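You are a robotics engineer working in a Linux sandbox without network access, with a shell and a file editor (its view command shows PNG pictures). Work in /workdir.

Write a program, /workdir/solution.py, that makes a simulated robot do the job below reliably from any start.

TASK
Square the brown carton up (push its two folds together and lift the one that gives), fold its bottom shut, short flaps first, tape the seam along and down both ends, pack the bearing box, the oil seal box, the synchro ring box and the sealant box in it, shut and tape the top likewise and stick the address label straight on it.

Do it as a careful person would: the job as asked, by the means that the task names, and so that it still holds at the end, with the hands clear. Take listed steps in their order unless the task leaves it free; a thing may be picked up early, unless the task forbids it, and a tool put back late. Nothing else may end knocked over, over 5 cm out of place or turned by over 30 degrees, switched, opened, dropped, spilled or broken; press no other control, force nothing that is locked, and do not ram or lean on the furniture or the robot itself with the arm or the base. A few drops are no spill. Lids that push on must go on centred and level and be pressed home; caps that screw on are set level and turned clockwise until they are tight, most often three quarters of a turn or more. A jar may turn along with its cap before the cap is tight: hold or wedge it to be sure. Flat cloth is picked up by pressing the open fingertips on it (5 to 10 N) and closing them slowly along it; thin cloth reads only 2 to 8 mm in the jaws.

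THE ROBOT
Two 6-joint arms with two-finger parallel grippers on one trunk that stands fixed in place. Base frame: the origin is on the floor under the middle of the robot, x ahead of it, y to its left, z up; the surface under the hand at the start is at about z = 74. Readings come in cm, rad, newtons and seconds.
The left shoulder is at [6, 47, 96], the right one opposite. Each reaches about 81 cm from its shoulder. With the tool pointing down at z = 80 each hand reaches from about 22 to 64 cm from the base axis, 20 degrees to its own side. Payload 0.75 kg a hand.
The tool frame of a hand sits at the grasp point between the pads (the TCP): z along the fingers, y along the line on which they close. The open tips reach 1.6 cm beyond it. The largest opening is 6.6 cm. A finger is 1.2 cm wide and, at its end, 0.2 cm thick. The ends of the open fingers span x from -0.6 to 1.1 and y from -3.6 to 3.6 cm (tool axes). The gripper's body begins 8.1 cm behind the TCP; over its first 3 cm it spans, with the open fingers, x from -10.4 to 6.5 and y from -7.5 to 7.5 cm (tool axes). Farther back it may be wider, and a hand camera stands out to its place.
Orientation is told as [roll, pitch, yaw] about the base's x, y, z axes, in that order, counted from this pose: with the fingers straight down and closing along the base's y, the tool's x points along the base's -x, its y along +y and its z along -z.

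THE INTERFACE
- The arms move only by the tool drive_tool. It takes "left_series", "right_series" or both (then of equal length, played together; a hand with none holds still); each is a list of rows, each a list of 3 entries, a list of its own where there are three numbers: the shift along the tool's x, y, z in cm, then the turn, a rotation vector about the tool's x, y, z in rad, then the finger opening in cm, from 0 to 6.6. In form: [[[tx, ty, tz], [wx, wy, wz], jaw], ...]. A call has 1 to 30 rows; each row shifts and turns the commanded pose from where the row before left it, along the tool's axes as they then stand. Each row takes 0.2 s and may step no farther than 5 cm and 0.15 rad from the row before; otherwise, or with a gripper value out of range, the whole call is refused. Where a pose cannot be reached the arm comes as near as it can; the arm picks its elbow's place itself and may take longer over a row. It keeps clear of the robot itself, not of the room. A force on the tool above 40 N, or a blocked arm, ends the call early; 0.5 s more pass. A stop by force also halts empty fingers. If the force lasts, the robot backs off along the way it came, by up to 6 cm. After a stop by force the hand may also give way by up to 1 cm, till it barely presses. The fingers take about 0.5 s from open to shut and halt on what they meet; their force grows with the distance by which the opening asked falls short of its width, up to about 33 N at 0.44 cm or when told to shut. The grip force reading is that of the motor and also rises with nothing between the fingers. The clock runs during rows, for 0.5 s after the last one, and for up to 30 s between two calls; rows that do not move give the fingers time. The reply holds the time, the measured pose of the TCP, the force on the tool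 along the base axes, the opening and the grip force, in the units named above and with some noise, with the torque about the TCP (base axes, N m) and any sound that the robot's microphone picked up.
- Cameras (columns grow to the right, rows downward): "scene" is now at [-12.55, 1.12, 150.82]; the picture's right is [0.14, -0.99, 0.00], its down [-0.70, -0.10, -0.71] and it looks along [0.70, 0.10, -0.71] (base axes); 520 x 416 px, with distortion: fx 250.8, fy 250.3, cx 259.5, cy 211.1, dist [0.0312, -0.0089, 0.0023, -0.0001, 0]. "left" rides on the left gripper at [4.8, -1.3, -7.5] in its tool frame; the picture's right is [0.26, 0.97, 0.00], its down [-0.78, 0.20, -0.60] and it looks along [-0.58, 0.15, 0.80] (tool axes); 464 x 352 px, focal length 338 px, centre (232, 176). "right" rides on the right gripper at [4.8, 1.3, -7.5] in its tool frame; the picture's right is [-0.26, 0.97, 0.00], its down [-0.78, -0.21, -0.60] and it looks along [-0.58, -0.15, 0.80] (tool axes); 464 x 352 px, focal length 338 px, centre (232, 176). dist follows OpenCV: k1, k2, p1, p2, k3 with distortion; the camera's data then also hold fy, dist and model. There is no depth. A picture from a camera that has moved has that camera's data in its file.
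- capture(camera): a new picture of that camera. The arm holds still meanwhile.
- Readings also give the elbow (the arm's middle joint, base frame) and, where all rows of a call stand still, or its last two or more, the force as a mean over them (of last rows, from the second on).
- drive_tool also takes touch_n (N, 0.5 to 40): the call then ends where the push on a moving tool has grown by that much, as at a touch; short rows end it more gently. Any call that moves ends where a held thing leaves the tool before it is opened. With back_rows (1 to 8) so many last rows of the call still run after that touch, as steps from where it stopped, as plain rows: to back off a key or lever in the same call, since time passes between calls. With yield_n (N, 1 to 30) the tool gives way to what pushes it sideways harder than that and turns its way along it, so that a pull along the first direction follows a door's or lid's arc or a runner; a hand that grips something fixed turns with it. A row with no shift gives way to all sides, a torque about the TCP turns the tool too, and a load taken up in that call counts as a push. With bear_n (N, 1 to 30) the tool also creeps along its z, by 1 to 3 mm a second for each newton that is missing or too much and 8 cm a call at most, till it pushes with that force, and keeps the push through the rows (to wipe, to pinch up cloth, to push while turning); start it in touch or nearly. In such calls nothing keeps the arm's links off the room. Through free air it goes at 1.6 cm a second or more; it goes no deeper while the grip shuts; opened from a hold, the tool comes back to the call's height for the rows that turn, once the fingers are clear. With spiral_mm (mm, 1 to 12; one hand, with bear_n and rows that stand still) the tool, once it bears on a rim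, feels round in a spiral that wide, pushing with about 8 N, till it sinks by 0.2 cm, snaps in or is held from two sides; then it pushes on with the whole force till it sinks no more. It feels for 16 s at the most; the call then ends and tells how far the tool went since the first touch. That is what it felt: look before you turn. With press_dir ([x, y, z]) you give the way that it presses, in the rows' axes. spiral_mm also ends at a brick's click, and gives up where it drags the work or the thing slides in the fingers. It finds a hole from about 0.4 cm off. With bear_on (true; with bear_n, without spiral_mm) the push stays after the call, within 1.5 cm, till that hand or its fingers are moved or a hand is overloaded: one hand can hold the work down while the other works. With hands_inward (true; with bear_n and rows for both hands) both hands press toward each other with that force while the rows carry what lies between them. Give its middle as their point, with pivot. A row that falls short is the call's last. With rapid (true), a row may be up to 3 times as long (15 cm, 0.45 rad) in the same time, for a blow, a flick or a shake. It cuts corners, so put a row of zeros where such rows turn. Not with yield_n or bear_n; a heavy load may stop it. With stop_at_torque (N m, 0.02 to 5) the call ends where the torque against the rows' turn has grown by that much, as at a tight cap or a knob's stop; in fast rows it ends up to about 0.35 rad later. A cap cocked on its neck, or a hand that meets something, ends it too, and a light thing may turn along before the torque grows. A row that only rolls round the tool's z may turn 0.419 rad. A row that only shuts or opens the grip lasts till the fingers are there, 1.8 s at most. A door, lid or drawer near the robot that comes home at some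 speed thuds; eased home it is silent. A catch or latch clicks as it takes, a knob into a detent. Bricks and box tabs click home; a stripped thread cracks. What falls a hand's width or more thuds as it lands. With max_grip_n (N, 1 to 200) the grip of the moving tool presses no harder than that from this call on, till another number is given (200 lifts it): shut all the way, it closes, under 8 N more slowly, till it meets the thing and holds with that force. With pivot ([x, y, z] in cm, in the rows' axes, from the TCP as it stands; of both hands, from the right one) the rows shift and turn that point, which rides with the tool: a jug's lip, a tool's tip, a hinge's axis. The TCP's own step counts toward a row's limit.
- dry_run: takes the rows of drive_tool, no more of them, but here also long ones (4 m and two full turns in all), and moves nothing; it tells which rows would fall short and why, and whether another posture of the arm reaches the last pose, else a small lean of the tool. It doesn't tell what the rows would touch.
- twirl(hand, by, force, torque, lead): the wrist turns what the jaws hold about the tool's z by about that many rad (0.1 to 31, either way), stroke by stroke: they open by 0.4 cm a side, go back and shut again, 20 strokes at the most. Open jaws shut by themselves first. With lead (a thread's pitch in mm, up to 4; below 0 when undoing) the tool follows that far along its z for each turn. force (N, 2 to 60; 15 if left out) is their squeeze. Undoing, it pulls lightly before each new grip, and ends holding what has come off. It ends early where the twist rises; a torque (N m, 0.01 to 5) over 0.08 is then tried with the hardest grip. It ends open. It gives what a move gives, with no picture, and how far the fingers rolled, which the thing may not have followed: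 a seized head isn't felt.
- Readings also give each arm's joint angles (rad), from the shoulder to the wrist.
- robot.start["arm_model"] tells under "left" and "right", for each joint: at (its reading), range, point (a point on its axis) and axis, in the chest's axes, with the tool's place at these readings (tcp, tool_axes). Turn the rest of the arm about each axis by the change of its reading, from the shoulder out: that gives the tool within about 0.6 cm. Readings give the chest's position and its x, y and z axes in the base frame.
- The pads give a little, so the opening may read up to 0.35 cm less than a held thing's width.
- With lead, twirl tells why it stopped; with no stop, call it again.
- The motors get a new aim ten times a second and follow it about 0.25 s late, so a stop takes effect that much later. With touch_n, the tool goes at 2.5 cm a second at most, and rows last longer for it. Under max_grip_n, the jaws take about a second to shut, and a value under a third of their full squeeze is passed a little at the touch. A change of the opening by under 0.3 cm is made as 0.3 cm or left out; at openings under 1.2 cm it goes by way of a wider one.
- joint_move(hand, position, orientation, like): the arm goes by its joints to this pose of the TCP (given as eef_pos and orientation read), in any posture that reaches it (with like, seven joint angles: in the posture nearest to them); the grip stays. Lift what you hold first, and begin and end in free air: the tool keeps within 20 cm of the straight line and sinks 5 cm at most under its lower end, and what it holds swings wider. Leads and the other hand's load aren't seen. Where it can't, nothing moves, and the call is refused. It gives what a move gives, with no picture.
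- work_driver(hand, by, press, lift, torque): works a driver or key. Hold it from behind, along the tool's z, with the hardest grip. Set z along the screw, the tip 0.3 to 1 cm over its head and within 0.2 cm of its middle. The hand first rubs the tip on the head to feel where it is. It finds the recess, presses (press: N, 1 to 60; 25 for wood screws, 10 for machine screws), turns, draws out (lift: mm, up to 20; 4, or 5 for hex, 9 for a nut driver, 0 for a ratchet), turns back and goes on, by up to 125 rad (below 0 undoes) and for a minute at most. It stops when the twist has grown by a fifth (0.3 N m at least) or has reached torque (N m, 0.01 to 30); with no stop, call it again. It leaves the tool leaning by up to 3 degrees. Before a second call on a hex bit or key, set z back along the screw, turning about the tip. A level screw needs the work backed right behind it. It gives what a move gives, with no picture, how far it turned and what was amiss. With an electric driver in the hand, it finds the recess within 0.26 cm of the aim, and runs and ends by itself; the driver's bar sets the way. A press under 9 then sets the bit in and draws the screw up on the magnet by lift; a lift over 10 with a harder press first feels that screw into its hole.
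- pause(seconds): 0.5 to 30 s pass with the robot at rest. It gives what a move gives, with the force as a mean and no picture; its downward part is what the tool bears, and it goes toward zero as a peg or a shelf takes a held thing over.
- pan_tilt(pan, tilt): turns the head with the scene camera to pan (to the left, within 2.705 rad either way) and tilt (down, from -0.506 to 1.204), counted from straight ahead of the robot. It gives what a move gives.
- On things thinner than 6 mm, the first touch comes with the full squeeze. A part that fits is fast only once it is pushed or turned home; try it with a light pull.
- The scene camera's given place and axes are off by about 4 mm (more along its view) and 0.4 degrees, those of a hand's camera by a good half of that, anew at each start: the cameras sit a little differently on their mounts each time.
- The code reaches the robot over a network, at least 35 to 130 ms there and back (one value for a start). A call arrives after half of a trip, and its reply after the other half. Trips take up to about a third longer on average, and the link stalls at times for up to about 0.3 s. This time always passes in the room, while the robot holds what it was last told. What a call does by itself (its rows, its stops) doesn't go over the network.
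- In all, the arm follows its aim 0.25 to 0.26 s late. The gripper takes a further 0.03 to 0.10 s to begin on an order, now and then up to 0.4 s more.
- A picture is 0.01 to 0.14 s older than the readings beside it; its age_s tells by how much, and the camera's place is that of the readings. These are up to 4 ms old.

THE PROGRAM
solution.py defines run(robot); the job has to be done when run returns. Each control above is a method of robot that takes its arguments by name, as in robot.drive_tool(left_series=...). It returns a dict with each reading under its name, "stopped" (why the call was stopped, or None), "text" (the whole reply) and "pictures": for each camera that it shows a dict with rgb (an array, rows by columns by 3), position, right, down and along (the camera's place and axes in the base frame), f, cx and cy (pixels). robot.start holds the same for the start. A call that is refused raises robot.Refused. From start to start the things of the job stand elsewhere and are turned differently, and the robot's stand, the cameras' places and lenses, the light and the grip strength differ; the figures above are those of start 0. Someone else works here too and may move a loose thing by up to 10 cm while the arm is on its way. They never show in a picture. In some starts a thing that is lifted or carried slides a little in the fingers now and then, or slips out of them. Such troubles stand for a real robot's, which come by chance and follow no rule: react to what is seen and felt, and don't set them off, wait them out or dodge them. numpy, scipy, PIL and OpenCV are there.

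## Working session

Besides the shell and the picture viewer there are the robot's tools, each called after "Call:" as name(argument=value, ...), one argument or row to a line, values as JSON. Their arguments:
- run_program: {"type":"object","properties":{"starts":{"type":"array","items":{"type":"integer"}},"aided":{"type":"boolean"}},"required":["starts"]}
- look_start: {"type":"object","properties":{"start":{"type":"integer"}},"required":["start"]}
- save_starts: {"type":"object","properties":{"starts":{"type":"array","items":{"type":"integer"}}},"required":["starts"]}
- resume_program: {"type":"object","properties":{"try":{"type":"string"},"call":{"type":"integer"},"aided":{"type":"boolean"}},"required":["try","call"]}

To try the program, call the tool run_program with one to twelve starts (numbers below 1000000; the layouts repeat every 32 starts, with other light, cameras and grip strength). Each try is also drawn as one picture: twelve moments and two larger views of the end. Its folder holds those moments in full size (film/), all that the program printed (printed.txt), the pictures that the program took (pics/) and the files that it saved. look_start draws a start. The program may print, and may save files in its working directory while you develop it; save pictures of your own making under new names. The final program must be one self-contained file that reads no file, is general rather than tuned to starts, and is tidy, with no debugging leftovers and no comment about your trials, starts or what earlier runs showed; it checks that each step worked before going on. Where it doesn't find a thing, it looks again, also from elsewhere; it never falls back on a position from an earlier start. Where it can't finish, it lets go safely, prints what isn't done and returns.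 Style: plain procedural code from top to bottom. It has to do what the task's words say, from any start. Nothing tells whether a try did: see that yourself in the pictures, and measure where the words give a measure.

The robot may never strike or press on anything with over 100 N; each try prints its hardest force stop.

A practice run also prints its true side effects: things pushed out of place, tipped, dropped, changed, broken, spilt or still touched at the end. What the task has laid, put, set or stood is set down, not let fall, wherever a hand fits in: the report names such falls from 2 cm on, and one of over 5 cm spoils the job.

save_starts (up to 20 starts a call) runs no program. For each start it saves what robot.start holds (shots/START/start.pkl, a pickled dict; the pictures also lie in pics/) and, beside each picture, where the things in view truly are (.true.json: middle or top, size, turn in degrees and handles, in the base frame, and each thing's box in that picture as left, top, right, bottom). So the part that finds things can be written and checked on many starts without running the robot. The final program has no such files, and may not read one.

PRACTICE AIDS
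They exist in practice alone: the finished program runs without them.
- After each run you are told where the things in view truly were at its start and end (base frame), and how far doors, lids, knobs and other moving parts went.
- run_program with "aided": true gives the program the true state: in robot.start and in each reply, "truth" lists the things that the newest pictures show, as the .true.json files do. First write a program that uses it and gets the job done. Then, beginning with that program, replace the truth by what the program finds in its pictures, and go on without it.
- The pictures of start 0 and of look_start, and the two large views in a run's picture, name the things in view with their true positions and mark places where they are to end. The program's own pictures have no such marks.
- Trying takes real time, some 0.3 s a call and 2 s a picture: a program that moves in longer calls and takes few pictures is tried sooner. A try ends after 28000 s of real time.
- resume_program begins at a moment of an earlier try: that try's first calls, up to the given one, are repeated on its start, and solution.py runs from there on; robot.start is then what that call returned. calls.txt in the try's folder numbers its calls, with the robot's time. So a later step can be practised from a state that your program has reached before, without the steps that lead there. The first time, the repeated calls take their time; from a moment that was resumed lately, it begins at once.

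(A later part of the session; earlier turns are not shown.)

Call:
run_program(
  starts=[112,113,115,117,118,121,123,125,126,103,104,109],
  aided=true,
)

```text
start 112: the program ran to its end; ended at 844 s after 666 calls; force stops 3, the hardest at 42 N; side effects: none; picture: runs/097_start112/film.png
truly, at the start (base frame, cm): brown carton middle [40.1, -7.5, 74.2], turned -89.0 degrees; bearing box middle [33.1, 11.5, 76.0], turned -89.0 degrees; brown carton inside top [35.7, -7.6, 81.8], turned -89.0 degrees; oil seal box middle [33.8, 21.1, 75.9], turned -98.0 degrees; synchro ring box middle [47.1, 10.9, 76.4], turned -96.0 degrees; sealant box middle [47.0, 20.5, 76.3], turned -1.0 degrees; address label middle [65.6, 9.2, 81.5], turned -87.0 degrees; order board middle [41.8, 15.9, 74.4], turned -93.0 degrees; brown carton front bottom flap middle [31.3, -7.7, 74.2], turned to 0.0 degrees (shut 90.0, open 0.0); brown carton left bottom flap middle [31.6, -4.2, 74.8], turned to 0.0 degrees (shut 90.0, open 0.0); brown carton left wall middle [40.1, -4.0, 74.8], turned to 2.0 degrees (shut 90.0, open 0.0); brown carton back bottom flap middle [31.6, -22.7, 75.1], turned to 0.0 degrees (shut 90.0, open 0.0); brown carton back wall middle [40.5, -22.5, 75.1], turned to 178.0 degrees (shut 90.0, open 0.0); brown carton left top flap middle [48.6, -3.8, 74.8], turned to 0.0 degrees (shut 90.0, open 0.0); brown carton front top flap middle [49.0, -7.3, 74.2], turned to 0.0 degrees (shut 90.0, open 0.0); brown carton back top flap middle [49.4, -22.3, 75.1], turned to 0.0 degrees (shut 90.0, open 0.0)
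truly, at the end (base frame, cm): brown carton middle [39.8, -4.5, 86.6], turned -176.0 degrees; brown carton inside top [40.3, -12.1, 91.1], turned -176.0 degrees; oil seal box middle [33.8, 21.1, 75.9], turned -98.0 degrees; synchro ring box middle [47.1, 10.9, 76.4], turned -96.0 degrees; sealant box middle [47.0, 20.5, 76.3], turned -1.0 degrees; address label middle [65.6, 9.2, 81.5], turned -87.0 degrees; brown carton left bottom flap middle [47.7, -11.6, 91.3], turned to 89.9 degrees (shut 90.0, open 0.0); brown carton left wall middle [51.5, -11.4, 86.6], turned to 89.9 degrees (shut 90.0, open 0.0); brown carton back bottom flap middle [40.6, -16.0, 91.7], turned to 89.7 degrees (shut 90.0, open 0.0); brown carton front bottom flap middle [40.1, -8.3, 91.7], turned to 90.2 degrees (shut 90.0, open 0.0); brown carton back wall middle [40.9, -19.8, 86.6], turned to 90.1 degrees (shut 90.0, open 0.0); brown carton left top flap middle [51.5, -11.4, 78.2], turned to 0.0 degrees (shut 90.0, open 0.0); carton leaflet middle [73.8, -20.5, 87.3], turned -97.0 degrees; brown carton back top flap middle [40.8, -19.7, 77.8], turned to 1.1 degrees (shut 90.0, open 0.0); brown carton front top flap middle [39.8, -4.5, 77.8], turned to 0.5 degrees (shut 90.0, open 0.0); label feeder middle [68.2, 9.3, 77.7], turned -87.0 degrees
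truly, parts that move: brown carton front bottom flap turns from 90 (shut) to 0 (open) degrees: 0 at the start, -15.3 to 90.3 on the way, 90.2 at the end; brown carton left bottom flap turns from 90 (shut) to 0 (open) degrees: 0 at the start, -0.5 to 121.9 on the way, 89.9 at the end; brown carton left wall turns from 90 (shut) to 0 (open) degrees: 2 at the start, 2 to 135 on the way, 89.9 at the end; brown carton back bottom flap turns from 90 (shut) to 0 (open) degrees: 0 at the start, -8.5 to 90.4 on the way, 89.7 at the end; brown carton back wall turns from 90 (shut) to 0 (open) degrees: 178 at the start, 45 to 178 on the way, 90.1 at the end; brown carton left top flap turns from 90 (shut) to 0 (open) degrees: 0 at the start, 0 to 0 on the way, 0 at the end; brown carton front top flap turns from 90 (shut) to 0 (open) degrees: 0 at the start, -12.7 to 4.9 on the way, 0.5 at the end; brown carton back top flap turns from 90 (shut) to 0 (open) degrees: 0 at the start, -0.4 to 4 on the way, 1.1 at the end
Stopped, as the tape does not reach down the far end. Not done: shutting and taping its bottom, turning it over, opening its top, packing the bearing box, packing the oil seal box, packing the synchro

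start 113: the program ran to its end; ended at 1182 s after 915 calls; force stops 4, the hardest at 43 N; side effects: none; picture: runs/097_start113/film.png
truly, at the start (base frame, cm): brown carton middle [43.0, -9.8, 74.2], turned -81.0 degrees; bearing box middle [43.9, 31.1, 76.0], turned 161.0 degrees; brown carton inside top [38.6, -10.5, 81.8], turned -81.0 degrees; oil seal box middle [52.7, 27.2, 75.9], turned 152.0 degrees; synchro ring box middle [38.6, 18.2, 76.4], turned 154.0 degrees; sealant box middle [47.6, 15.0, 76.3], turned -111.0 degrees; address label middle [65.4, 9.8, 81.5], turned -97.0 degrees; brown carton front bottom flap middle [34.2, -11.1, 74.2], turned to 0.0 degrees (shut 90.0, open 0.0); brown carton left bottom flap middle [34.0, -7.6, 74.8], turned to 0.0 degrees (shut 90.0, open 0.0); brown carton left wall middle [42.4, -6.3, 74.8], turned to 2.0 degrees (shut 90.0, open 0.0); brown carton back bottom flap middle [36.5, -25.9, 75.1], turned to 0.0 degrees (shut 90.0, open 0.0); brown carton back wall middle [45.2, -24.6, 75.1], turned to 178.0 degrees (shut 90.0, open 0.0); order board middle [45.1, 21.5, 74.4], turned 157.0 degrees; brown carton front top flap middle [51.7, -8.4, 74.2], turned to 0.0 degrees (shut 90.0, open 0.0); brown carton left top flap middle [50.8, -5.0, 74.8], turned to 0.0 degrees (shut 90.0, open 0.0); brown carton back top flap middle [54.0, -23.2, 75.1], turned to 0.0 degrees (shut 90.0, open 0.0)
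truly, at the end (base frame, cm): sealant box middle [38.2, -12.6, 78.2], turned -178.0 degrees; red tape gun middle [42.7, -44.5, 76.9], turned -13.0 degrees
truly, parts that move: brown carton front bottom flap turns from 90 (shut) to 0 (open) degrees: 0 at the start, -7.7 to 90.3 on the way, 90 at the end; brown carton left bottom flap turns from 90 (shut) to 0 (open) degrees: 0 at the start, -0.9 to 110.9 on the way, 89.7 at the end; brown carton left wall turns from 90 (shut) to 0 (open) degrees: 2 at the start, 2 to 135.1 on the way, 89.1 at the end; brown carton back bottom flap turns from 90 (shut) to 0 (open) degrees: 0 at the start, -8.2 to 90.4 on the way, 90 at the end; brown carton back wall turns from 90 (shut) to 0 (open) degrees: 178 at the start, 45 to 178 on the way, 90.9 at the end; brown carton front top flap turns from 90 (shut) to 0 (open) degrees: 0 at the start, -52.5 to 90.3 on the way, 90.1 at the end; brown carton left top flap turns from 90 (shut) to 0 (open) degrees: 0 at the start, 0 to 117.7 on the way, 89.8 at the end; brown carton back top flap turns from 90 (shut) to 0 (open) degrees: 0 at the start, -37.4 to 90.3 on the way, 90.1 at the end
The job is done.

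start 115: the program ran to its end; ended at 1150 s after 907 calls; force stops 5, the hardest at 44 N; side effects: none; picture: runs/097_start115/film.png
truly, at the start (base frame, cm): brown carton middle [37.6, -13.2, 74.2], turned -102.0 degrees; bearing box middle [44.6, 5.8, 76.0], turned -4.0 degrees; brown carton inside top [33.2, -12.2, 81.8], turned -102.0 degrees; oil seal box middle [35.2, 7.5, 75.9], turned -13.0 degrees; synchro ring box middle [46.6, 19.7, 76.4], turned -11.0 degrees; sealant box middle [37.1, 20.5, 76.3], turned 84.0 degrees; address label middle [59.2, 7.5, 81.5], turned -87.0 degrees; brown carton back wall middle [34.5, -27.8, 75.1], turned to 178.0 degrees (shut 90.0, open 0.0); brown carton back top flap middle [43.2, -29.6, 75.1], turned to 0.0 degrees (shut 90.0, open 0.0); brown carton back bottom flap middle [25.8, -26.0, 75.1], turned to 0.0 degrees (shut 90.0, open 0.0); brown carton left wall middle [38.3, -9.7, 74.8], turned to 2.0 degrees (shut 90.0, open 0.0); brown carton front top flap middle [46.3, -15.0, 74.2], turned to 0.0 degrees (shut 90.0, open 0.0); brown carton front bottom flap middle [28.9, -11.3, 74.2], turned to 0.0 degrees (shut 90.0, open 0.0); brown carton left top flap middle [46.6, -11.5, 74.8], turned to 0.0 degrees (shut 90.0, open 0.0); brown carton left bottom flap middle [30.0, -8.0, 74.8], turned to 0.0 degrees (shut 90.0, open 0.0); order board middle [41.1, 14.9, 74.4], turned -8.0 degrees
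truly, at the end (base frame, cm): sealant box middle [38.2, -10.6, 78.2], turned -177.0 degrees; red tape gun middle [43.0, -51.9, 76.9], turned 7.0 degrees
truly, parts that move: brown carton back wall turns from 90 (shut) to 0 (open) degrees: 178 at the start, 45 to 178 on the way, 91.3 at the end; brown carton back top flap turns from 90 (shut) to 0 (open) degrees: 0 at the start, -37.6 to 90.4 on the way, 90 at the end; brown carton back bottom flap turns from 90 (shut) to 0 (open) degrees: 0 at the start, -7.7 to 90.4 on the way, 90 at the end; brown carton left wall turns from 90 (shut) to 0 (open) degrees: 2 at the start, 2 to 135.1 on the way, 88.7 at the end; brown carton front top flap turns from 90 (shut) to 0 (open) degrees: 0 at the start, -57.7 to 90.3 on the way, 90.3 at the end; brown carton front bottom flap turns from 90 (shut) to 0 (open) degrees: 0 at the start, -9.5 to 90.2 on the way, 90 at the end; brown carton left top flap turns from 90 (shut) to 0 (open) degrees: 0 at the start, 0 to 119.3 on the way, 90 at the end; brown carton left bottom flap turns from 90 (shut) to 0 (open) degrees: 0 at the start, -0.2 to 105.9 on the way, 89.7 at the end
The job is done.

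start 117: the program ran to its end; ended at 411 s after 291 calls; force stops 11, the hardest at 41 N; side effects: none; picture: runs/097_start117/film.png
truly, at the start (base frame, cm): bearing box middle [52.0, 25.4, 76.0], turned 98.0 degrees; brown carton inside top [40.8, -10.8, 81.8], turned -107.0 degrees; oil seal box middle [52.3, 15.8, 75.9], turned 89.0 degrees; synchro ring box middle [38.0, 24.4, 76.4], turned 91.0 degrees; sealant box middle [39.1, 14.9, 76.3], turned -174.0 degrees; address label middle [62.8, 10.7, 81.5], turned -95.0 degrees; brown carton back bottom flap middle [32.0, -23.7, 75.1], turned to 0.0 degrees (shut 90.0, open 0.0); brown carton front bottom flap middle [36.5, -9.4, 74.2], turned to 0.0 degrees (shut 90.0, open 0.0); brown carton left bottom flap middle [38.0, -6.2, 74.8], turned to 0.0 degrees (shut 90.0, open 0.0); order board middle [43.8, 20.0, 74.4], turned 94.0 degrees; brown carton back wall middle [40.5, -26.4, 75.1], turned to 178.0 degrees (shut 90.0, open 0.0); brown carton left wall middle [46.1, -8.7, 74.8], turned to 2.0 degrees (shut 90.0, open 0.0); brown carton back top flap middle [49.0, -29.1, 75.1], turned to 0.0 degrees (shut 90.0, open 0.0); brown carton front top flap middle [53.5, -14.8, 74.2], turned to 0.0 degrees (shut 90.0, open 0.0); brown carton left top flap middle [54.2, -11.3, 74.8], turned to 0.0 degrees (shut 90.0, open 0.0); label feeder middle [65.4, 10.5, 77.7], turned -95.0 degrees
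truly, at the end (base frame, cm): bearing box middle [52.0, 25.4, 76.0], turned 98.0 degrees; oil seal box middle [52.3, 15.8, 75.9], turned 89.0 degrees; synchro ring box middle [38.0, 24.4, 76.4], turned 91.0 degrees; sealant box middle [39.1, 14.9, 76.3], turned -174.0 degrees; address label middle [62.8, 10.7, 81.5], turned -95.0 degrees; brown carton front bottom flap middle [39.4, -1.9, 95.2], turned to 24.2 degrees (shut 90.0, open 0.0); brown carton left bottom flap middle [50.8, -7.1, 95.1], turned to -0.3 degrees (shut 90.0, open 0.0); brown carton left wall middle [50.8, -7.1, 86.6], turned to 87.1 degrees (shut 90.0, open 0.0); order board middle [43.8, 20.0, 74.4], turned 94.0 degrees
truly, parts that move: brown carton back bottom flap turns from 90 (shut) to 0 (open) degrees: 0 at the start, -5.7 to 8.8 on the way, -1.5 at the end; brown carton front bottom flap turns from 90 (shut) to 0 (open) degrees: 0 at the start, -18.7 to 52.5 on the way, 24.2 at the end; brown carton left bottom flap turns from 90 (shut) to 0 (open) degrees: 0 at the start, -0.3 to 0.8 on the way, -0.3 at the end; brown carton back wall turns from 90 (shut) to 0 (open) degrees: 178 at the start, 45 to 178 on the way, 92.9 at the end; brown carton left wall turns from 90 (shut) to 0 (open) degrees: 2 at the start, 2 to 135 on the way, 87.1 at the end; brown carton back top flap turns from 90 (shut) to 0 (open) degrees: 0 at the start, -8 to 2.4 on the way, -7.3 at the end; brown carton front top flap turns from 90 (shut) to 0 (open) degrees: 0 at the start, -21.3 to 19.7 on the way, 7.6 at the end; brown carton left top flap turns from 90 (shut) to 0 (open) degrees: 0 at the start, 0 to 1.3 on the way, 1.3 at the end
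Stopped, as the right long flap does not fold. Not done: shutting and taping its bottom, turning it over, opening its top, packing the bearing box, packing the oil seal box, packing the synchro ring b

start 118: the program ran to its end; ended at 1179 s after 902 calls; force stops 3, the hardest at 40 N; side effects: none; picture: runs/097_start118/film.png
truly, at the start (base frame, cm): brown carton middle [46.1, -7.2, 74.2], turned -99.0 degrees; bearing box middle [34.7, 12.5, 76.0], turned -87.0 degrees; brown carton inside top [41.7, -6.5, 81.8], turned -99.0 degrees; oil seal box middle [35.2, 22.1, 75.9], turned -96.0 degrees; synchro ring box middle [48.7, 12.2, 76.4], turned -94.0 degrees; sealant box middle [48.4, 21.8, 76.3], turned 1.0 degrees; address label middle [62.8, 11.7, 81.5], turned -88.0 degrees; brown carton front bottom flap middle [37.3, -5.8, 74.2], turned to 0.0 degrees (shut 90.0, open 0.0); brown carton left bottom flap middle [38.3, -2.4, 74.8], turned to 0.0 degrees (shut 90.0, open 0.0); brown carton back bottom flap middle [34.9, -20.6, 75.1], turned to 0.0 degrees (shut 90.0, open 0.0); order board middle [43.3, 17.1, 74.4], turned -91.0 degrees; brown carton left wall middle [46.6, -3.8, 74.8], turned to 2.0 degrees (shut 90.0, open 0.0); brown carton back wall middle [43.7, -22.0, 75.1], turned to 178.0 degrees (shut 90.0, open 0.0); brown carton left top flap middle [55.0, -5.1, 74.8], turned to 0.0 degrees (shut 90.0, open 0.0); brown carton front top flap middle [54.9, -8.7, 74.2], turned to 0.0 degrees (shut 90.0, open 0.0); brown carton back top flap middle [52.5, -23.5, 75.1], turned to 0.0 degrees (shut 90.0, open 0.0)
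truly, at the end (base frame, cm): sealant box middle [38.2, -10.9, 78.7], turned -3.0 degrees; address label middle [40.1, -9.9, 84.5], turned -88.0 degrees; red tape gun middle [41.9, -47.6, 76.9], turned 0.0 degrees
truly, parts that move: brown carton front bottom flap turns from 90 (shut) to 0 (open) degrees: 0 at the start, -11.7 to 90.3 on the way, 90 at the end; brown carton left bottom flap turns from 90 (shut) to 0 (open) degrees: 0 at the start, 0 to 113 on the way, 89.7 at the end; brown carton back bottom flap turns from 90 (shut) to 0 (open) degrees: 0 at the start, -9.2 to 90.4 on the way, 90 at the end; brown carton left wall turns from 90 (shut) to 0 (open) degrees: 2 at the start, 2 to 135 on the way, 89 at the end; brown carton back wall turns from 90 (shut) to 0 (open) degrees: 178 at the start, 45 to 178 on the way, 91 at the end; brown carton left top flap turns from 90 (shut) to 0 (open) degrees: 0 at the start, 0 to 119.3 on the way, 89.9 at the end; brown carton front top flap turns from 90 (shut) to 0 (open) degrees: 0 at the start, -57 to 90.3 on the way, 90.2 at the end; brown carton back top flap turns from 90 (shut) to 0 (open) degrees: 0 at the start, -36.7 to 90.3 on the way, 89.9 at the end
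The job is done.

start 121: the program ran to its end; ended at 1289 s after 1042 calls; force stops 4, the hardest at 45 N; side effects: none; picture: runs/097_start121/film.png
truly, at the start (base frame, cm): bearing box middle [33.8, 11.7, 76.0], turned -85.0 degrees; brown carton inside top [37.4, -7.9, 81.8], turned -102.0 degrees; oil seal box middle [34.0, 21.3, 75.9], turned -94.0 degrees; synchro ring box middle [47.8, 11.8, 76.4], turned -92.0 degrees; sealant box middle [47.2, 21.4, 76.3], turned 3.0 degrees; address label middle [62.7, 12.9, 81.5], turned -97.0 degrees; order board middle [42.3, 16.6, 74.4], turned -89.0 degrees; brown carton back bottom flap middle [29.9, -21.6, 75.1], turned to 0.0 degrees (shut 90.0, open 0.0); brown carton front bottom flap middle [33.0, -7.0, 74.2], turned to 0.0 degrees (shut 90.0, open 0.0); brown carton back wall middle [38.6, -23.5, 75.1], turned to 178.0 degrees (shut 90.0, open 0.0); brown carton left bottom flap middle [34.1, -3.6, 74.8], turned to 0.0 degrees (shut 90.0, open 0.0); brown carton left wall middle [42.5, -5.4, 74.8], turned to 2.0 degrees (shut 90.0, open 0.0); label feeder middle [65.3, 12.6, 77.7], turned -97.0 degrees; brown carton back top flap middle [47.3, -25.3, 75.1], turned to 0.0 degrees (shut 90.0, open 0.0); brown carton front top flap middle [50.4, -10.6, 74.2], turned to 0.0 degrees (shut 90.0, open 0.0); brown carton left top flap middle [50.8, -7.1, 74.8], turned to 0.0 degrees (shut 90.0, open 0.0)
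truly, at the end (base frame, cm): sealant box middle [38.8, -10.5, 78.2], turned 9.0 degrees; address label middle [40.3, -10.4, 84.5], turned -90.0 degrees; red tape gun middle [45.6, -42.1, 76.9], turned 2.0 degrees
truly, parts that move: brown carton back bottom flap turns from 90 (shut) to 0 (open) degrees: 0 at the start, -5.7 to 90.4 on the way, 90 at the end; brown carton front bottom flap turns from 90 (shut) to 0 (open) degrees: 0 at the start, -10.4 to 90.3 on the way, 90 at the end; brown carton back wall turns from 90 (shut) to 0 (open) degrees: 178 at the start, 45 to 178 on the way, 90 at the end; brown carton left bottom flap turns from 90 (shut) to 0 (open) degrees: 0 at the start, -0.7 to 103 on the way, 89.7 at the end; brown carton left wall turns from 90 (shut) to 0 (open) degrees: 2 at the start, 2 to 135 on the way, 90 at the end; brown carton back top flap turns from 90 (shut) to 0 (open) degrees: 0 at the start, -36.4 to 90.3 on the way, 90.2 at the end; brown carton front top flap turns from 90 (shut) to 0 (open) degrees: 0 at the start, -57.2 to 90.3 on the way, 90.2 at the end; brown carton left top flap turns from 90 (shut) to 0 (open) degrees: 0 at the start, 0 to 121.3 on the way, 89.9 at the end
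The job is done.

start 123: the program ran to its end; ended at 127 s after 107 calls; force stops 3, the hardest at 48 N; side effects: none; picture: runs/097_start123/film.png
truly, at the start (base frame, cm): brown carton middle [38.4, -13.5, 74.2], turned -54.0 degrees; bearing box middle [32.3, 11.7, 76.0], turned -99.0 degrees; brown carton inside top [34.8, -16.1, 81.8], turned -54.0 degrees; oil seal box middle [34.8, 20.9, 75.9], turned -108.0 degrees; synchro ring box middle [46.0, 8.5, 76.4], turned -106.0 degrees; sealant box middle [47.7, 17.9, 76.3], turned -11.0 degrees; address label middle [62.1, 12.8, 81.5], turned -96.0 degrees; brown carton left bottom flap middle [29.5, -15.7, 74.8], turned to 0.0 degrees (shut 90.0, open 0.0); brown carton left wall middle [36.4, -10.7, 74.8], turned to 2.0 degrees (shut 90.0, open 0.0); brown carton front bottom flap middle [31.2, -18.7, 74.2], turned to 0.0 degrees (shut 90.0, open 0.0); brown carton left top flap middle [43.2, -5.7, 74.8], turned to 0.0 degrees (shut 90.0, open 0.0); brown carton front top flap middle [45.6, -8.3, 74.2], turned to 0.0 degrees (shut 90.0, open 0.0); brown carton back bottom flap middle [40.1, -30.8, 75.1], turned to 0.0 degrees (shut 90.0, open 0.0); brown carton back wall middle [47.2, -25.6, 75.1], turned to 178.0 degrees (shut 90.0, open 0.0); brown carton back top flap middle [54.4, -20.4, 75.1], turned to 0.0 degrees (shut 90.0, open 0.0); order board middle [41.7, 14.4, 74.4], turned -103.0 degrees
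truly, at the end (base frame, cm): brown carton middle [40.4, -23.4, 74.2], turned -51.0 degrees; bearing box middle [32.3, 11.7, 76.0], turned -99.0 degrees; oil seal box middle [34.8, 20.9, 75.9], turned -108.0 degrees; synchro ring box middle [46.0, 8.5, 76.4], turned -106.0 degrees; sealant box middle [47.7, 17.9, 76.3], turned -11.0 degrees; address label middle [62.1, 12.8, 81.5], turned -96.0 degrees; brown carton back bottom flap middle [34.7, -30.4, 89.4], turned to 0.0 degrees (shut 90.0, open 0.0); brown carton back wall middle [41.5, -24.7, 89.4], turned to 96.8 degrees (shut 90.0, open 0.0); brown carton right bottom flap middle [41.5, -38.1, 81.8], turned to -0.0 degrees (shut 90.0, open 0.0); brown carton back top flap middle [48.4, -19.1, 89.4], turned to 0.0 degrees (shut 90.0, open 0.0); brown carton left wall middle [33.9, -15.4, 81.8], turned to 83.2 degrees (shut 90.0, open 0.0); brown carton left top flap middle [40.4, -10.0, 81.8], turned to 0.0 degrees (shut 90.0, open 0.0); brown carton front top flap middle [47.3, -17.7, 74.2], turned to 0.1 degrees (shut 90.0, open 0.0)
truly, parts that move: brown carton left bottom flap turns from 90 (shut) to 0 (open) degrees: 0 at the start, 0 to 0 on the way, 0 at the end; brown carton left wall turns from 90 (shut) to 0 (open) degrees: 2 at the start, 2 to 135 on the way, 83.2 at the end; brown carton front bottom flap turns from 90 (shut) to 0 (open) degrees: 0 at the start, 0 to 1.3 on the way, 1.3 at the end; brown carton left top flap turns from 90 (shut) to 0 (open) degrees: 0 at the start, 0 to 0 on the way, 0 at the end; brown carton front top flap turns from 90 (shut) to 0 (open) degrees: 0 at the start, 0 to 0.2 on the way, 0.1 at the end; brown carton back bottom flap turns from 90 (shut) to 0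 (open) degrees: 0 at the start, 0 to 0 on the way, 0 at the end; brown carton back wall turns from 90 (shut) to 0 (open) degrees: 178 at the start, 45 to 178 on the way, 96.8 at the end; brown carton back top flap turns from 90 (shut) to 0 (open) degrees: 0 at the start, 0 to 0 on the way, 0 at the end
Stopped, as the right arm has no way on: it found no way there; nothing moved. Not done: standing it bottom up, keeping the board in its place, shutting and taping its bottom, turning it over, opening

start 125: the program ran to its end; ended at 1194 s after 944 calls; force stops 2, the hardest at 44 N; side effects: none; picture: runs/097_start125/film.png
truly, at the start (base frame, cm): brown carton middle [44.0, -8.9, 74.2], turned -85.0 degrees; bearing box middle [37.6, 14.8, 76.0], turned -58.0 degrees; brown carton inside top [39.6, -9.3, 81.8], turned -85.0 degrees; oil seal box middle [33.3, 23.4, 75.9], turned -67.0 degrees; synchro ring box middle [49.9, 21.5, 76.4], turned -65.0 degrees; sealant box middle [44.9, 29.7, 76.3], turned 30.0 degrees; address label middle [65.0, 9.4, 81.5], turned -84.0 degrees; order board middle [42.8, 23.1, 74.4], turned -62.0 degrees; brown carton left bottom flap middle [35.3, -6.2, 74.8], turned to 0.0 degrees (shut 90.0, open 0.0); brown carton front bottom flap middle [35.2, -9.7, 74.2], turned to 0.0 degrees (shut 90.0, open 0.0); brown carton left wall middle [43.7, -5.4, 74.8], turned to 2.0 degrees (shut 90.0, open 0.0); brown carton back bottom flap middle [36.4, -24.6, 75.1], turned to 0.0 degrees (shut 90.0, open 0.0); brown carton back wall middle [45.3, -23.9, 75.1], turned to 178.0 degrees (shut 90.0, open 0.0); brown carton left top flap middle [52.2, -4.7, 74.8], turned to 0.0 degrees (shut 90.0, open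 0.0); brown carton front top flap middle [52.9, -8.2, 74.2], turned to 0.0 degrees (shut 90.0, open 0.0); brown carton back top flap middle [54.1, -23.1, 75.1], turned to 0.0 degrees (shut 90.0, open 0.0)
truly, at the end (base frame, cm): sealant box middle [38.2, -12.6, 78.2], turned -3.0 degrees; red tape gun middle [47.3, -46.4, 76.9], turned -18.0 degrees; order board middle [42.8, 23.1, 74.4], turned -62.0 degrees
truly, parts that move: brown carton left bottom flap turns from 90 (shut) to 0 (open) degrees: 0 at the start, -0.1 to 110.6 on the way, 89.7 at the end; brown carton front bottom flap turns from 90 (shut) to 0 (open) degrees: 0 at the start, -7 to 90.3 on the way, 90 at the end; brown carton left wall turns from 90 (shut) to 0 (open) degrees: 2 at the start, 2 to 135 on the way, 88.9 at the end; brown carton back bottom flap turns from 90 (shut) to 0 (open) degrees: 0 at the start, -16 to 90.4 on the way, 90 at the end; brown carton back wall turns from 90 (shut) to 0 (open) degrees: 178 at the start, 45 to 178 on the way, 91.1 at the end; brown carton left top flap turns from 90 (shut) to 0 (open) degrees: 0 at the start, 0 to 118.1 on the way, 89.7 at the end; brown carton front top flap turns from 90 (shut) to 0 (open) degrees: 0 at the start, -52.4 to 90.3 on the way, 90 at the end; brown carton back top flap turns from 90 (shut) to 0 (open) degrees: 0 at the start, -38.3 to 90.4 on the way, 89.8 at the end
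The job is done.

start 126: the program ran to its end; ended at 603 s after 463 calls; force stops 4, the hardest at 47 N; side effects: none; picture: runs/097_start126/film.png
truly, at the start (base frame, cm): brown carton middle [44.0, -8.7, 74.2], turned -93.0 degrees; bearing box middle [53.1, 16.0, 76.0], turned 35.0 degrees; brown carton inside top [39.6, -8.5, 81.8], turned -93.0 degrees; oil seal box middle [44.7, 11.3, 75.9], turned 26.0 degrees; synchro ring box middle [45.9, 28.0, 76.4], turned 28.0 degrees; sealant box middle [37.9, 22.6, 76.3], turned 123.0 degrees; address label middle [69.0, 17.3, 81.5], turned -80.0 degrees; brown carton front bottom flap middle [35.2, -8.3, 74.2], turned to 0.0 degrees (shut 90.0, open 0.0); brown carton left bottom flap middle [35.7, -4.8, 74.8], turned to 0.0 degrees (shut 90.0, open 0.0); brown carton back bottom flap middle [34.5, -23.3, 75.1], turned to 0.0 degrees (shut 90.0, open 0.0); brown carton left wall middle [44.2, -5.2, 74.8], turned to 2.0 degrees (shut 90.0, open 0.0); brown carton back wall middle [43.4, -23.7, 75.1], turned to 178.0 degrees (shut 90.0, open 0.0); brown carton left top flap middle [52.7, -5.6, 74.8], turned to 0.0 degrees (shut 90.0, open 0.0); brown carton front top flap middle [52.9, -9.1, 74.2], turned to 0.0 degrees (shut 90.0, open 0.0); brown carton back top flap middle [52.3, -24.1, 75.1], turned to 0.0 degrees (shut 90.0, open 0.0); order board middle [44.6, 20.8, 74.4], turned 31.0 degrees
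truly, at the end (base frame, cm): oil seal box middle [48.4, 20.5, 75.9], turned 27.0 degrees; synchro ring box middle [45.9, 28.0, 76.4], turned 28.0 degrees; sealant box middle [37.9, 22.6, 76.3], turned 123.0 degrees; brown carton back top flap middle [39.0, -31.3, 88.0], turned to -15.5 degrees (shut 90.0, open 0.0); red tape gun middle [48.2, -44.2, 76.9], turned -22.0 degrees; brown carton right top flap middle [49.9, -22.3, 87.8], turned to -0.0 degrees (shut 90.0, open 0.0)
truly, parts that move: brown carton front bottom flap turns from 90 (shut) to 0 (open) degrees: 0 at the start, -13.1 to 90.3 on the way, 90.1 at the end; brown carton left bottom flap turns from 90 (shut) to 0 (open) degrees: 0 at the start, -0.3 to 99.2 on the way, 89.8 at the end; brown carton back bottom flap turns from 90 (shut) to 0 (open) degrees: 0 at the start, -6.3 to 90.4 on the way, 89.9 at the end; brown carton left wall turns from 90 (shut) to 0 (open) degrees: 2 at the start, 2 to 135 on the way, 89.9 at the end; brown carton back wall turns from 90 (shut) to 0 (open) degrees: 178 at the start, 45 to 178 on the way, 90.1 at the end; brown carton left top flap turns from 90 (shut) to 0 (open) degrees: 0 at the start, 0 to 1 on the way, 1 at the end; brown carton front top flap turns from 90 (shut) to 0 (open) degrees: 0 at the start, -55.9 to 8.9 on the way, -25.9 at the end; brown carton back top flap turns from 90 (shut) to 0 (open) degrees: 0 at the start, -36.5 to 9 on the way, -15.5 at the end
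Stopped, as the oil seal box is nowhere to be seen. Not done: packing the oil seal box, packing the synchro ring box, packing the sealant box, shutting and taping its top, putting the label on, pressi

start 103: the program ran to its end; ended at 1100 s after 858 calls; force stops 4, the hardest at 43 N; side effects: none; picture: runs/097_start103/film.png
truly, at the start (base frame, cm): bearing box middle [35.9, 32.1, 76.0], turned 179.0 degrees; brown carton inside top [28.8, -5.5, 81.8], turned -91.0 degrees; oil seal box middle [45.4, 30.9, 75.9], turned 170.0 degrees; synchro ring box middle [34.6, 18.2, 76.4], turned 172.0 degrees; sealant box middle [44.2, 17.8, 76.3], turned -93.0 degrees; address label middle [58.7, 9.4, 81.5], turned -94.0 degrees; order board middle [39.9, 23.2, 74.4], turned 175.0 degrees; brown carton left wall middle [33.3, -2.1, 74.8], turned to 2.0 degrees (shut 90.0, open 0.0); brown carton back wall middle [33.1, -20.6, 75.1], turned to 178.0 degrees (shut 90.0, open 0.0); label feeder middle [61.3, 9.2, 77.7], turned -94.0 degrees; brown carton front top flap middle [42.1, -5.7, 74.2], turned to 0.0 degrees (shut 90.0, open 0.0); brown carton left top flap middle [41.8, -2.2, 74.8], turned to 0.0 degrees (shut 90.0, open 0.0); brown carton left bottom flap middle [24.8, -2.0, 74.8], turned to 0.0 degrees (shut 90.0, open 0.0); brown carton back top flap middle [41.9, -20.7, 75.1], turned to 0.0 degrees (shut 90.0, open 0.0); brown carton back bottom flap middle [24.2, -20.5, 75.1], turned to 0.0 degrees (shut 90.0, open 0.0); needle bearing middle [49.0, 61.0, 76.2], turned -13.0 degrees
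truly, at the end (base frame, cm): sealant box middle [38.3, -9.8, 78.2], turned -176.0 degrees; red tape gun middle [40.8, -45.8, 76.9], turned 26.0 degrees; order board middle [39.9, 23.2, 74.4], turned 175.0 degrees
truly, parts that move: brown carton left wall turns from 90 (shut) to 0 (open) degrees: 2 at the start, 2 to 135 on the way, 89.7 at the end; brown carton back wall turns from 90 (shut) to 0 (open) degrees: 178 at the start, 45 to 178 on the way, 90.3 at the end; brown carton front top flap turns from 90 (shut) to 0 (open) degrees: 0 at the start, -59 to 90 on the way, 90 at the end; brown carton left top flap turns from 90 (shut) to 0 (open) degrees: 0 at the start, -1.1 to 122 on the way, 89.7 at the end; brown carton left bottom flap turns from 90 (shut) to 0 (open) degrees: 0 at the start, -0.3 to 98.5 on the way, 89.7 at the end; brown carton back top flap turns from 90 (shut) to 0 (open) degrees: 0 at the start, -34.5 to 90.3 on the way, 90.1 at the end; brown carton back bottom flap turns from 90 (shut) to 0 (open) degrees: 0 at the start, -4.8 to 90.4 on the way, 90 at the end; brown carton front bottom flap turns from 90 (shut) to 0 (open) degrees: 0.1 at the start, -13.9 to 90.1 on the way, 90 at the end
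The job is done.

start 104: the program ran to its end; ended at 524 s after 418 calls; force stops 3, the hardest at 43 N; side effects: sp bearing was dropped, not set down; bearing box was let fall 5 cm into its place; picture: runs/097_start104/film.png
truly, at the start (base frame, cm): brown carton middle [43.6, -5.0, 74.2], turned -99.0 degrees; bearing box middle [42.8, 17.0, 76.0], turned -85.0 degrees; brown carton inside top [39.2, -4.4, 81.8], turned -99.0 degrees; oil seal box middle [42.8, 26.6, 75.9], turned -94.0 degrees; synchro ring box middle [56.8, 17.4, 76.4], turned -92.0 degrees; sealant box middle [56.0, 26.9, 76.3], turned 3.0 degrees; address label middle [69.5, 18.5, 81.5], turned -91.0 degrees; brown carton front bottom flap middle [34.8, -3.7, 74.2], turned to 0.0 degrees (shut 90.0, open 0.0); brown carton left bottom flap middle [35.7, -0.3, 74.8], turned to 0.0 degrees (shut 90.0, open 0.0); brown carton back bottom flap middle [32.6, -18.5, 75.1], turned to 0.0 degrees (shut 90.0, open 0.0); brown carton left wall middle [44.1, -1.6, 74.8], turned to 2.0 degrees (shut 90.0, open 0.0); brown carton back wall middle [41.3, -19.9, 75.1], turned to 178.0 degrees (shut 90.0, open 0.0); order board middle [51.2, 22.0, 74.4], turned -89.0 degrees; brown carton left top flap middle [52.5, -2.9, 74.8], turned to 0.0 degrees (shut 90.0, open 0.0); brown carton front top flap middle [52.4, -6.4, 74.2], turned to 0.0 degrees (shut 90.0, open 0.0); brown carton back top flap middle [50.1, -21.2, 75.1], turned to 0.0 degrees (shut 90.0, open 0.0)
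truly, at the end (base frame, cm): bearing box middle [41.5, 16.8, 76.0], turned -75.0 degrees; synchro ring box middle [56.8, 17.4, 76.4], turned -92.0 degrees; order board middle [51.2, 22.0, 74.4], turned -89.0 degrees; brown carton back top flap middle [39.7, -30.1, 88.0], turned to -16.3 degrees (shut 90.0, open 0.0); brown carton right top flap middle [50.4, -21.0, 87.7], turned to 0.0 degrees (shut 90.0, open 0.0); red tape gun middle [47.9, -39.4, 76.9], turned -4.0 degrees
truly, parts that move: brown carton front bottom flap turns from 90 (shut) to 0 (open) degrees: 0 at the start, -9 to 90.3 on the way, 90.1 at the end; brown carton left bottom flap turns from 90 (shut) to 0 (open) degrees: 0 at the start, -0.1 to 104.8 on the way, 89.8 at the end; brown carton back bottom flap turns from 90 (shut) to 0 (open) degrees: 0 at the start, -6.7 to 90.4 on the way, 89.9 at the end; brown carton left wall turns from 90 (shut) to 0 (open) degrees: 2 at the start, 2 to 135 on the way, 88.5 at the end; brown carton back wall turns from 90 (shut) to 0 (open) degrees: 178 at the start, 45 to 178 on the way, 91.5 at the end; brown carton left top flap turns from 90 (shut) to 0 (open) degrees: 0 at the start, 0 to 0.4 on the way, 0.4 at the end; brown carton front top flap turns from 90 (shut) to 0 (open) degrees: 0 at the start, -55.8 to 9.7 on the way, -25.9 at the end; brown carton back top flap turns from 90 (shut) to 0 (open) degrees: 0 at the start, -38.4 to 7.3 on the way, -16.3 at the end
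Stopped, as the bearing box is not well in the hand. Not done: packing the bearing box, packing the oil seal box, packing the synchro ring box, packing the sealant box, shutting and taping its top, pu

start 109: the program ran to its end; ended at 445 s after 329 calls; force stops 7, the hardest at 46 N; side effects: none; picture: runs/097_start109/film.png
truly, at the start (base frame, cm): brown carton middle [40.9, -8.8, 74.2], turned -83.0 degrees; bearing box middle [45.5, 15.4, 76.0], turned 16.0 degrees; brown carton inside top [36.5, -9.3, 81.8], turned -83.0 degrees; oil seal box middle [36.0, 13.8, 75.9], turned 7.0 degrees; synchro ring box middle [42.7, 29.2, 76.4], turned 9.0 degrees; sealant box middle [33.4, 26.7, 76.3], turned 104.0 degrees; address label middle [58.8, 12.1, 81.5], turned -73.0 degrees; order board middle [39.1, 22.8, 74.4], turned 12.0 degrees; brown carton left bottom flap middle [32.1, -6.4, 74.8], turned to 0.0 degrees (shut 90.0, open 0.0); brown carton front bottom flap middle [32.1, -9.9, 74.2], turned to 0.0 degrees (shut 90.0, open 0.0); label feeder middle [61.3, 12.8, 77.7], turned -73.0 degrees; brown carton left wall middle [40.5, -5.3, 74.8], turned to 2.0 degrees (shut 90.0, open 0.0); brown carton back bottom flap middle [34.0, -24.8, 75.1], turned to 0.0 degrees (shut 90.0, open 0.0); brown carton left top flap middle [48.9, -4.2, 74.8], turned to 0.0 degrees (shut 90.0, open 0.0); brown carton back wall middle [42.8, -23.6, 75.1], turned to 178.0 degrees (shut 90.0, open 0.0); brown carton front top flap middle [49.8, -7.6, 74.2], turned to 0.0 degrees (shut 90.0, open 0.0)
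truly, at the end (base frame, cm): brown carton middle [42.9, -7.2, 86.6], turned 176.0 degrees; bearing box middle [45.5, 15.4, 76.0], turned 16.0 degrees; oil seal box middle [36.0, 13.8, 75.9], turned 7.0 degrees; synchro ring box middle [42.7, 29.2, 76.4], turned 9.0 degrees; address label middle [58.8, 12.1, 81.5], turned -73.0 degrees; red tape gun middle [45.4, -43.1, 76.9], turned -16.0 degrees
truly, parts that move: brown carton left bottom flap turns from 90 (shut) to 0 (open) degrees: 0 at the start, -0.1 to 81.6 on the way, 42.3 at the end; brown carton front bottom flap turns from 90 (shut) to 0 (open) degrees: 0 at the start, -30.4 to 2.4 on the way, -8.7 at the end; brown carton left wall turns from 90 (shut) to 0 (open) degrees: 2 at the start, 2 to 135 on the way, 87.1 at the end; brown carton back bottom flap turns from 90 (shut) to 0 (open) degrees: 0 at the start, -7 to 7.1 on the way, -0.2 at the end; brown carton left top flap turns from 90 (shut) to 0 (open) degrees: 0 at the start, -0.1 to 2.9 on the way, 1.1 at the end; brown carton back wall turns from 90 (shut) to 0 (open) degrees: 178 at the start, 45 to 178 on the way, 92.9 at the end; brown carton front top flap turns from 90 (shut) to 0 (open) degrees: 0 at the start, -21.4 to 1.2 on the way, -9.7 at the end; brown carton back top flap turns from 90 (shut) to 0 (open) degrees: 0 at the start, -2.5 to 15.1 on the way, 7.3 at the end
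Stopped, as the short flaps do not stay under the long one. Not done: shutting and taping its bottom, turning it over, opening its top, packing the bearing box, packing the oil seal box, packing the s
```

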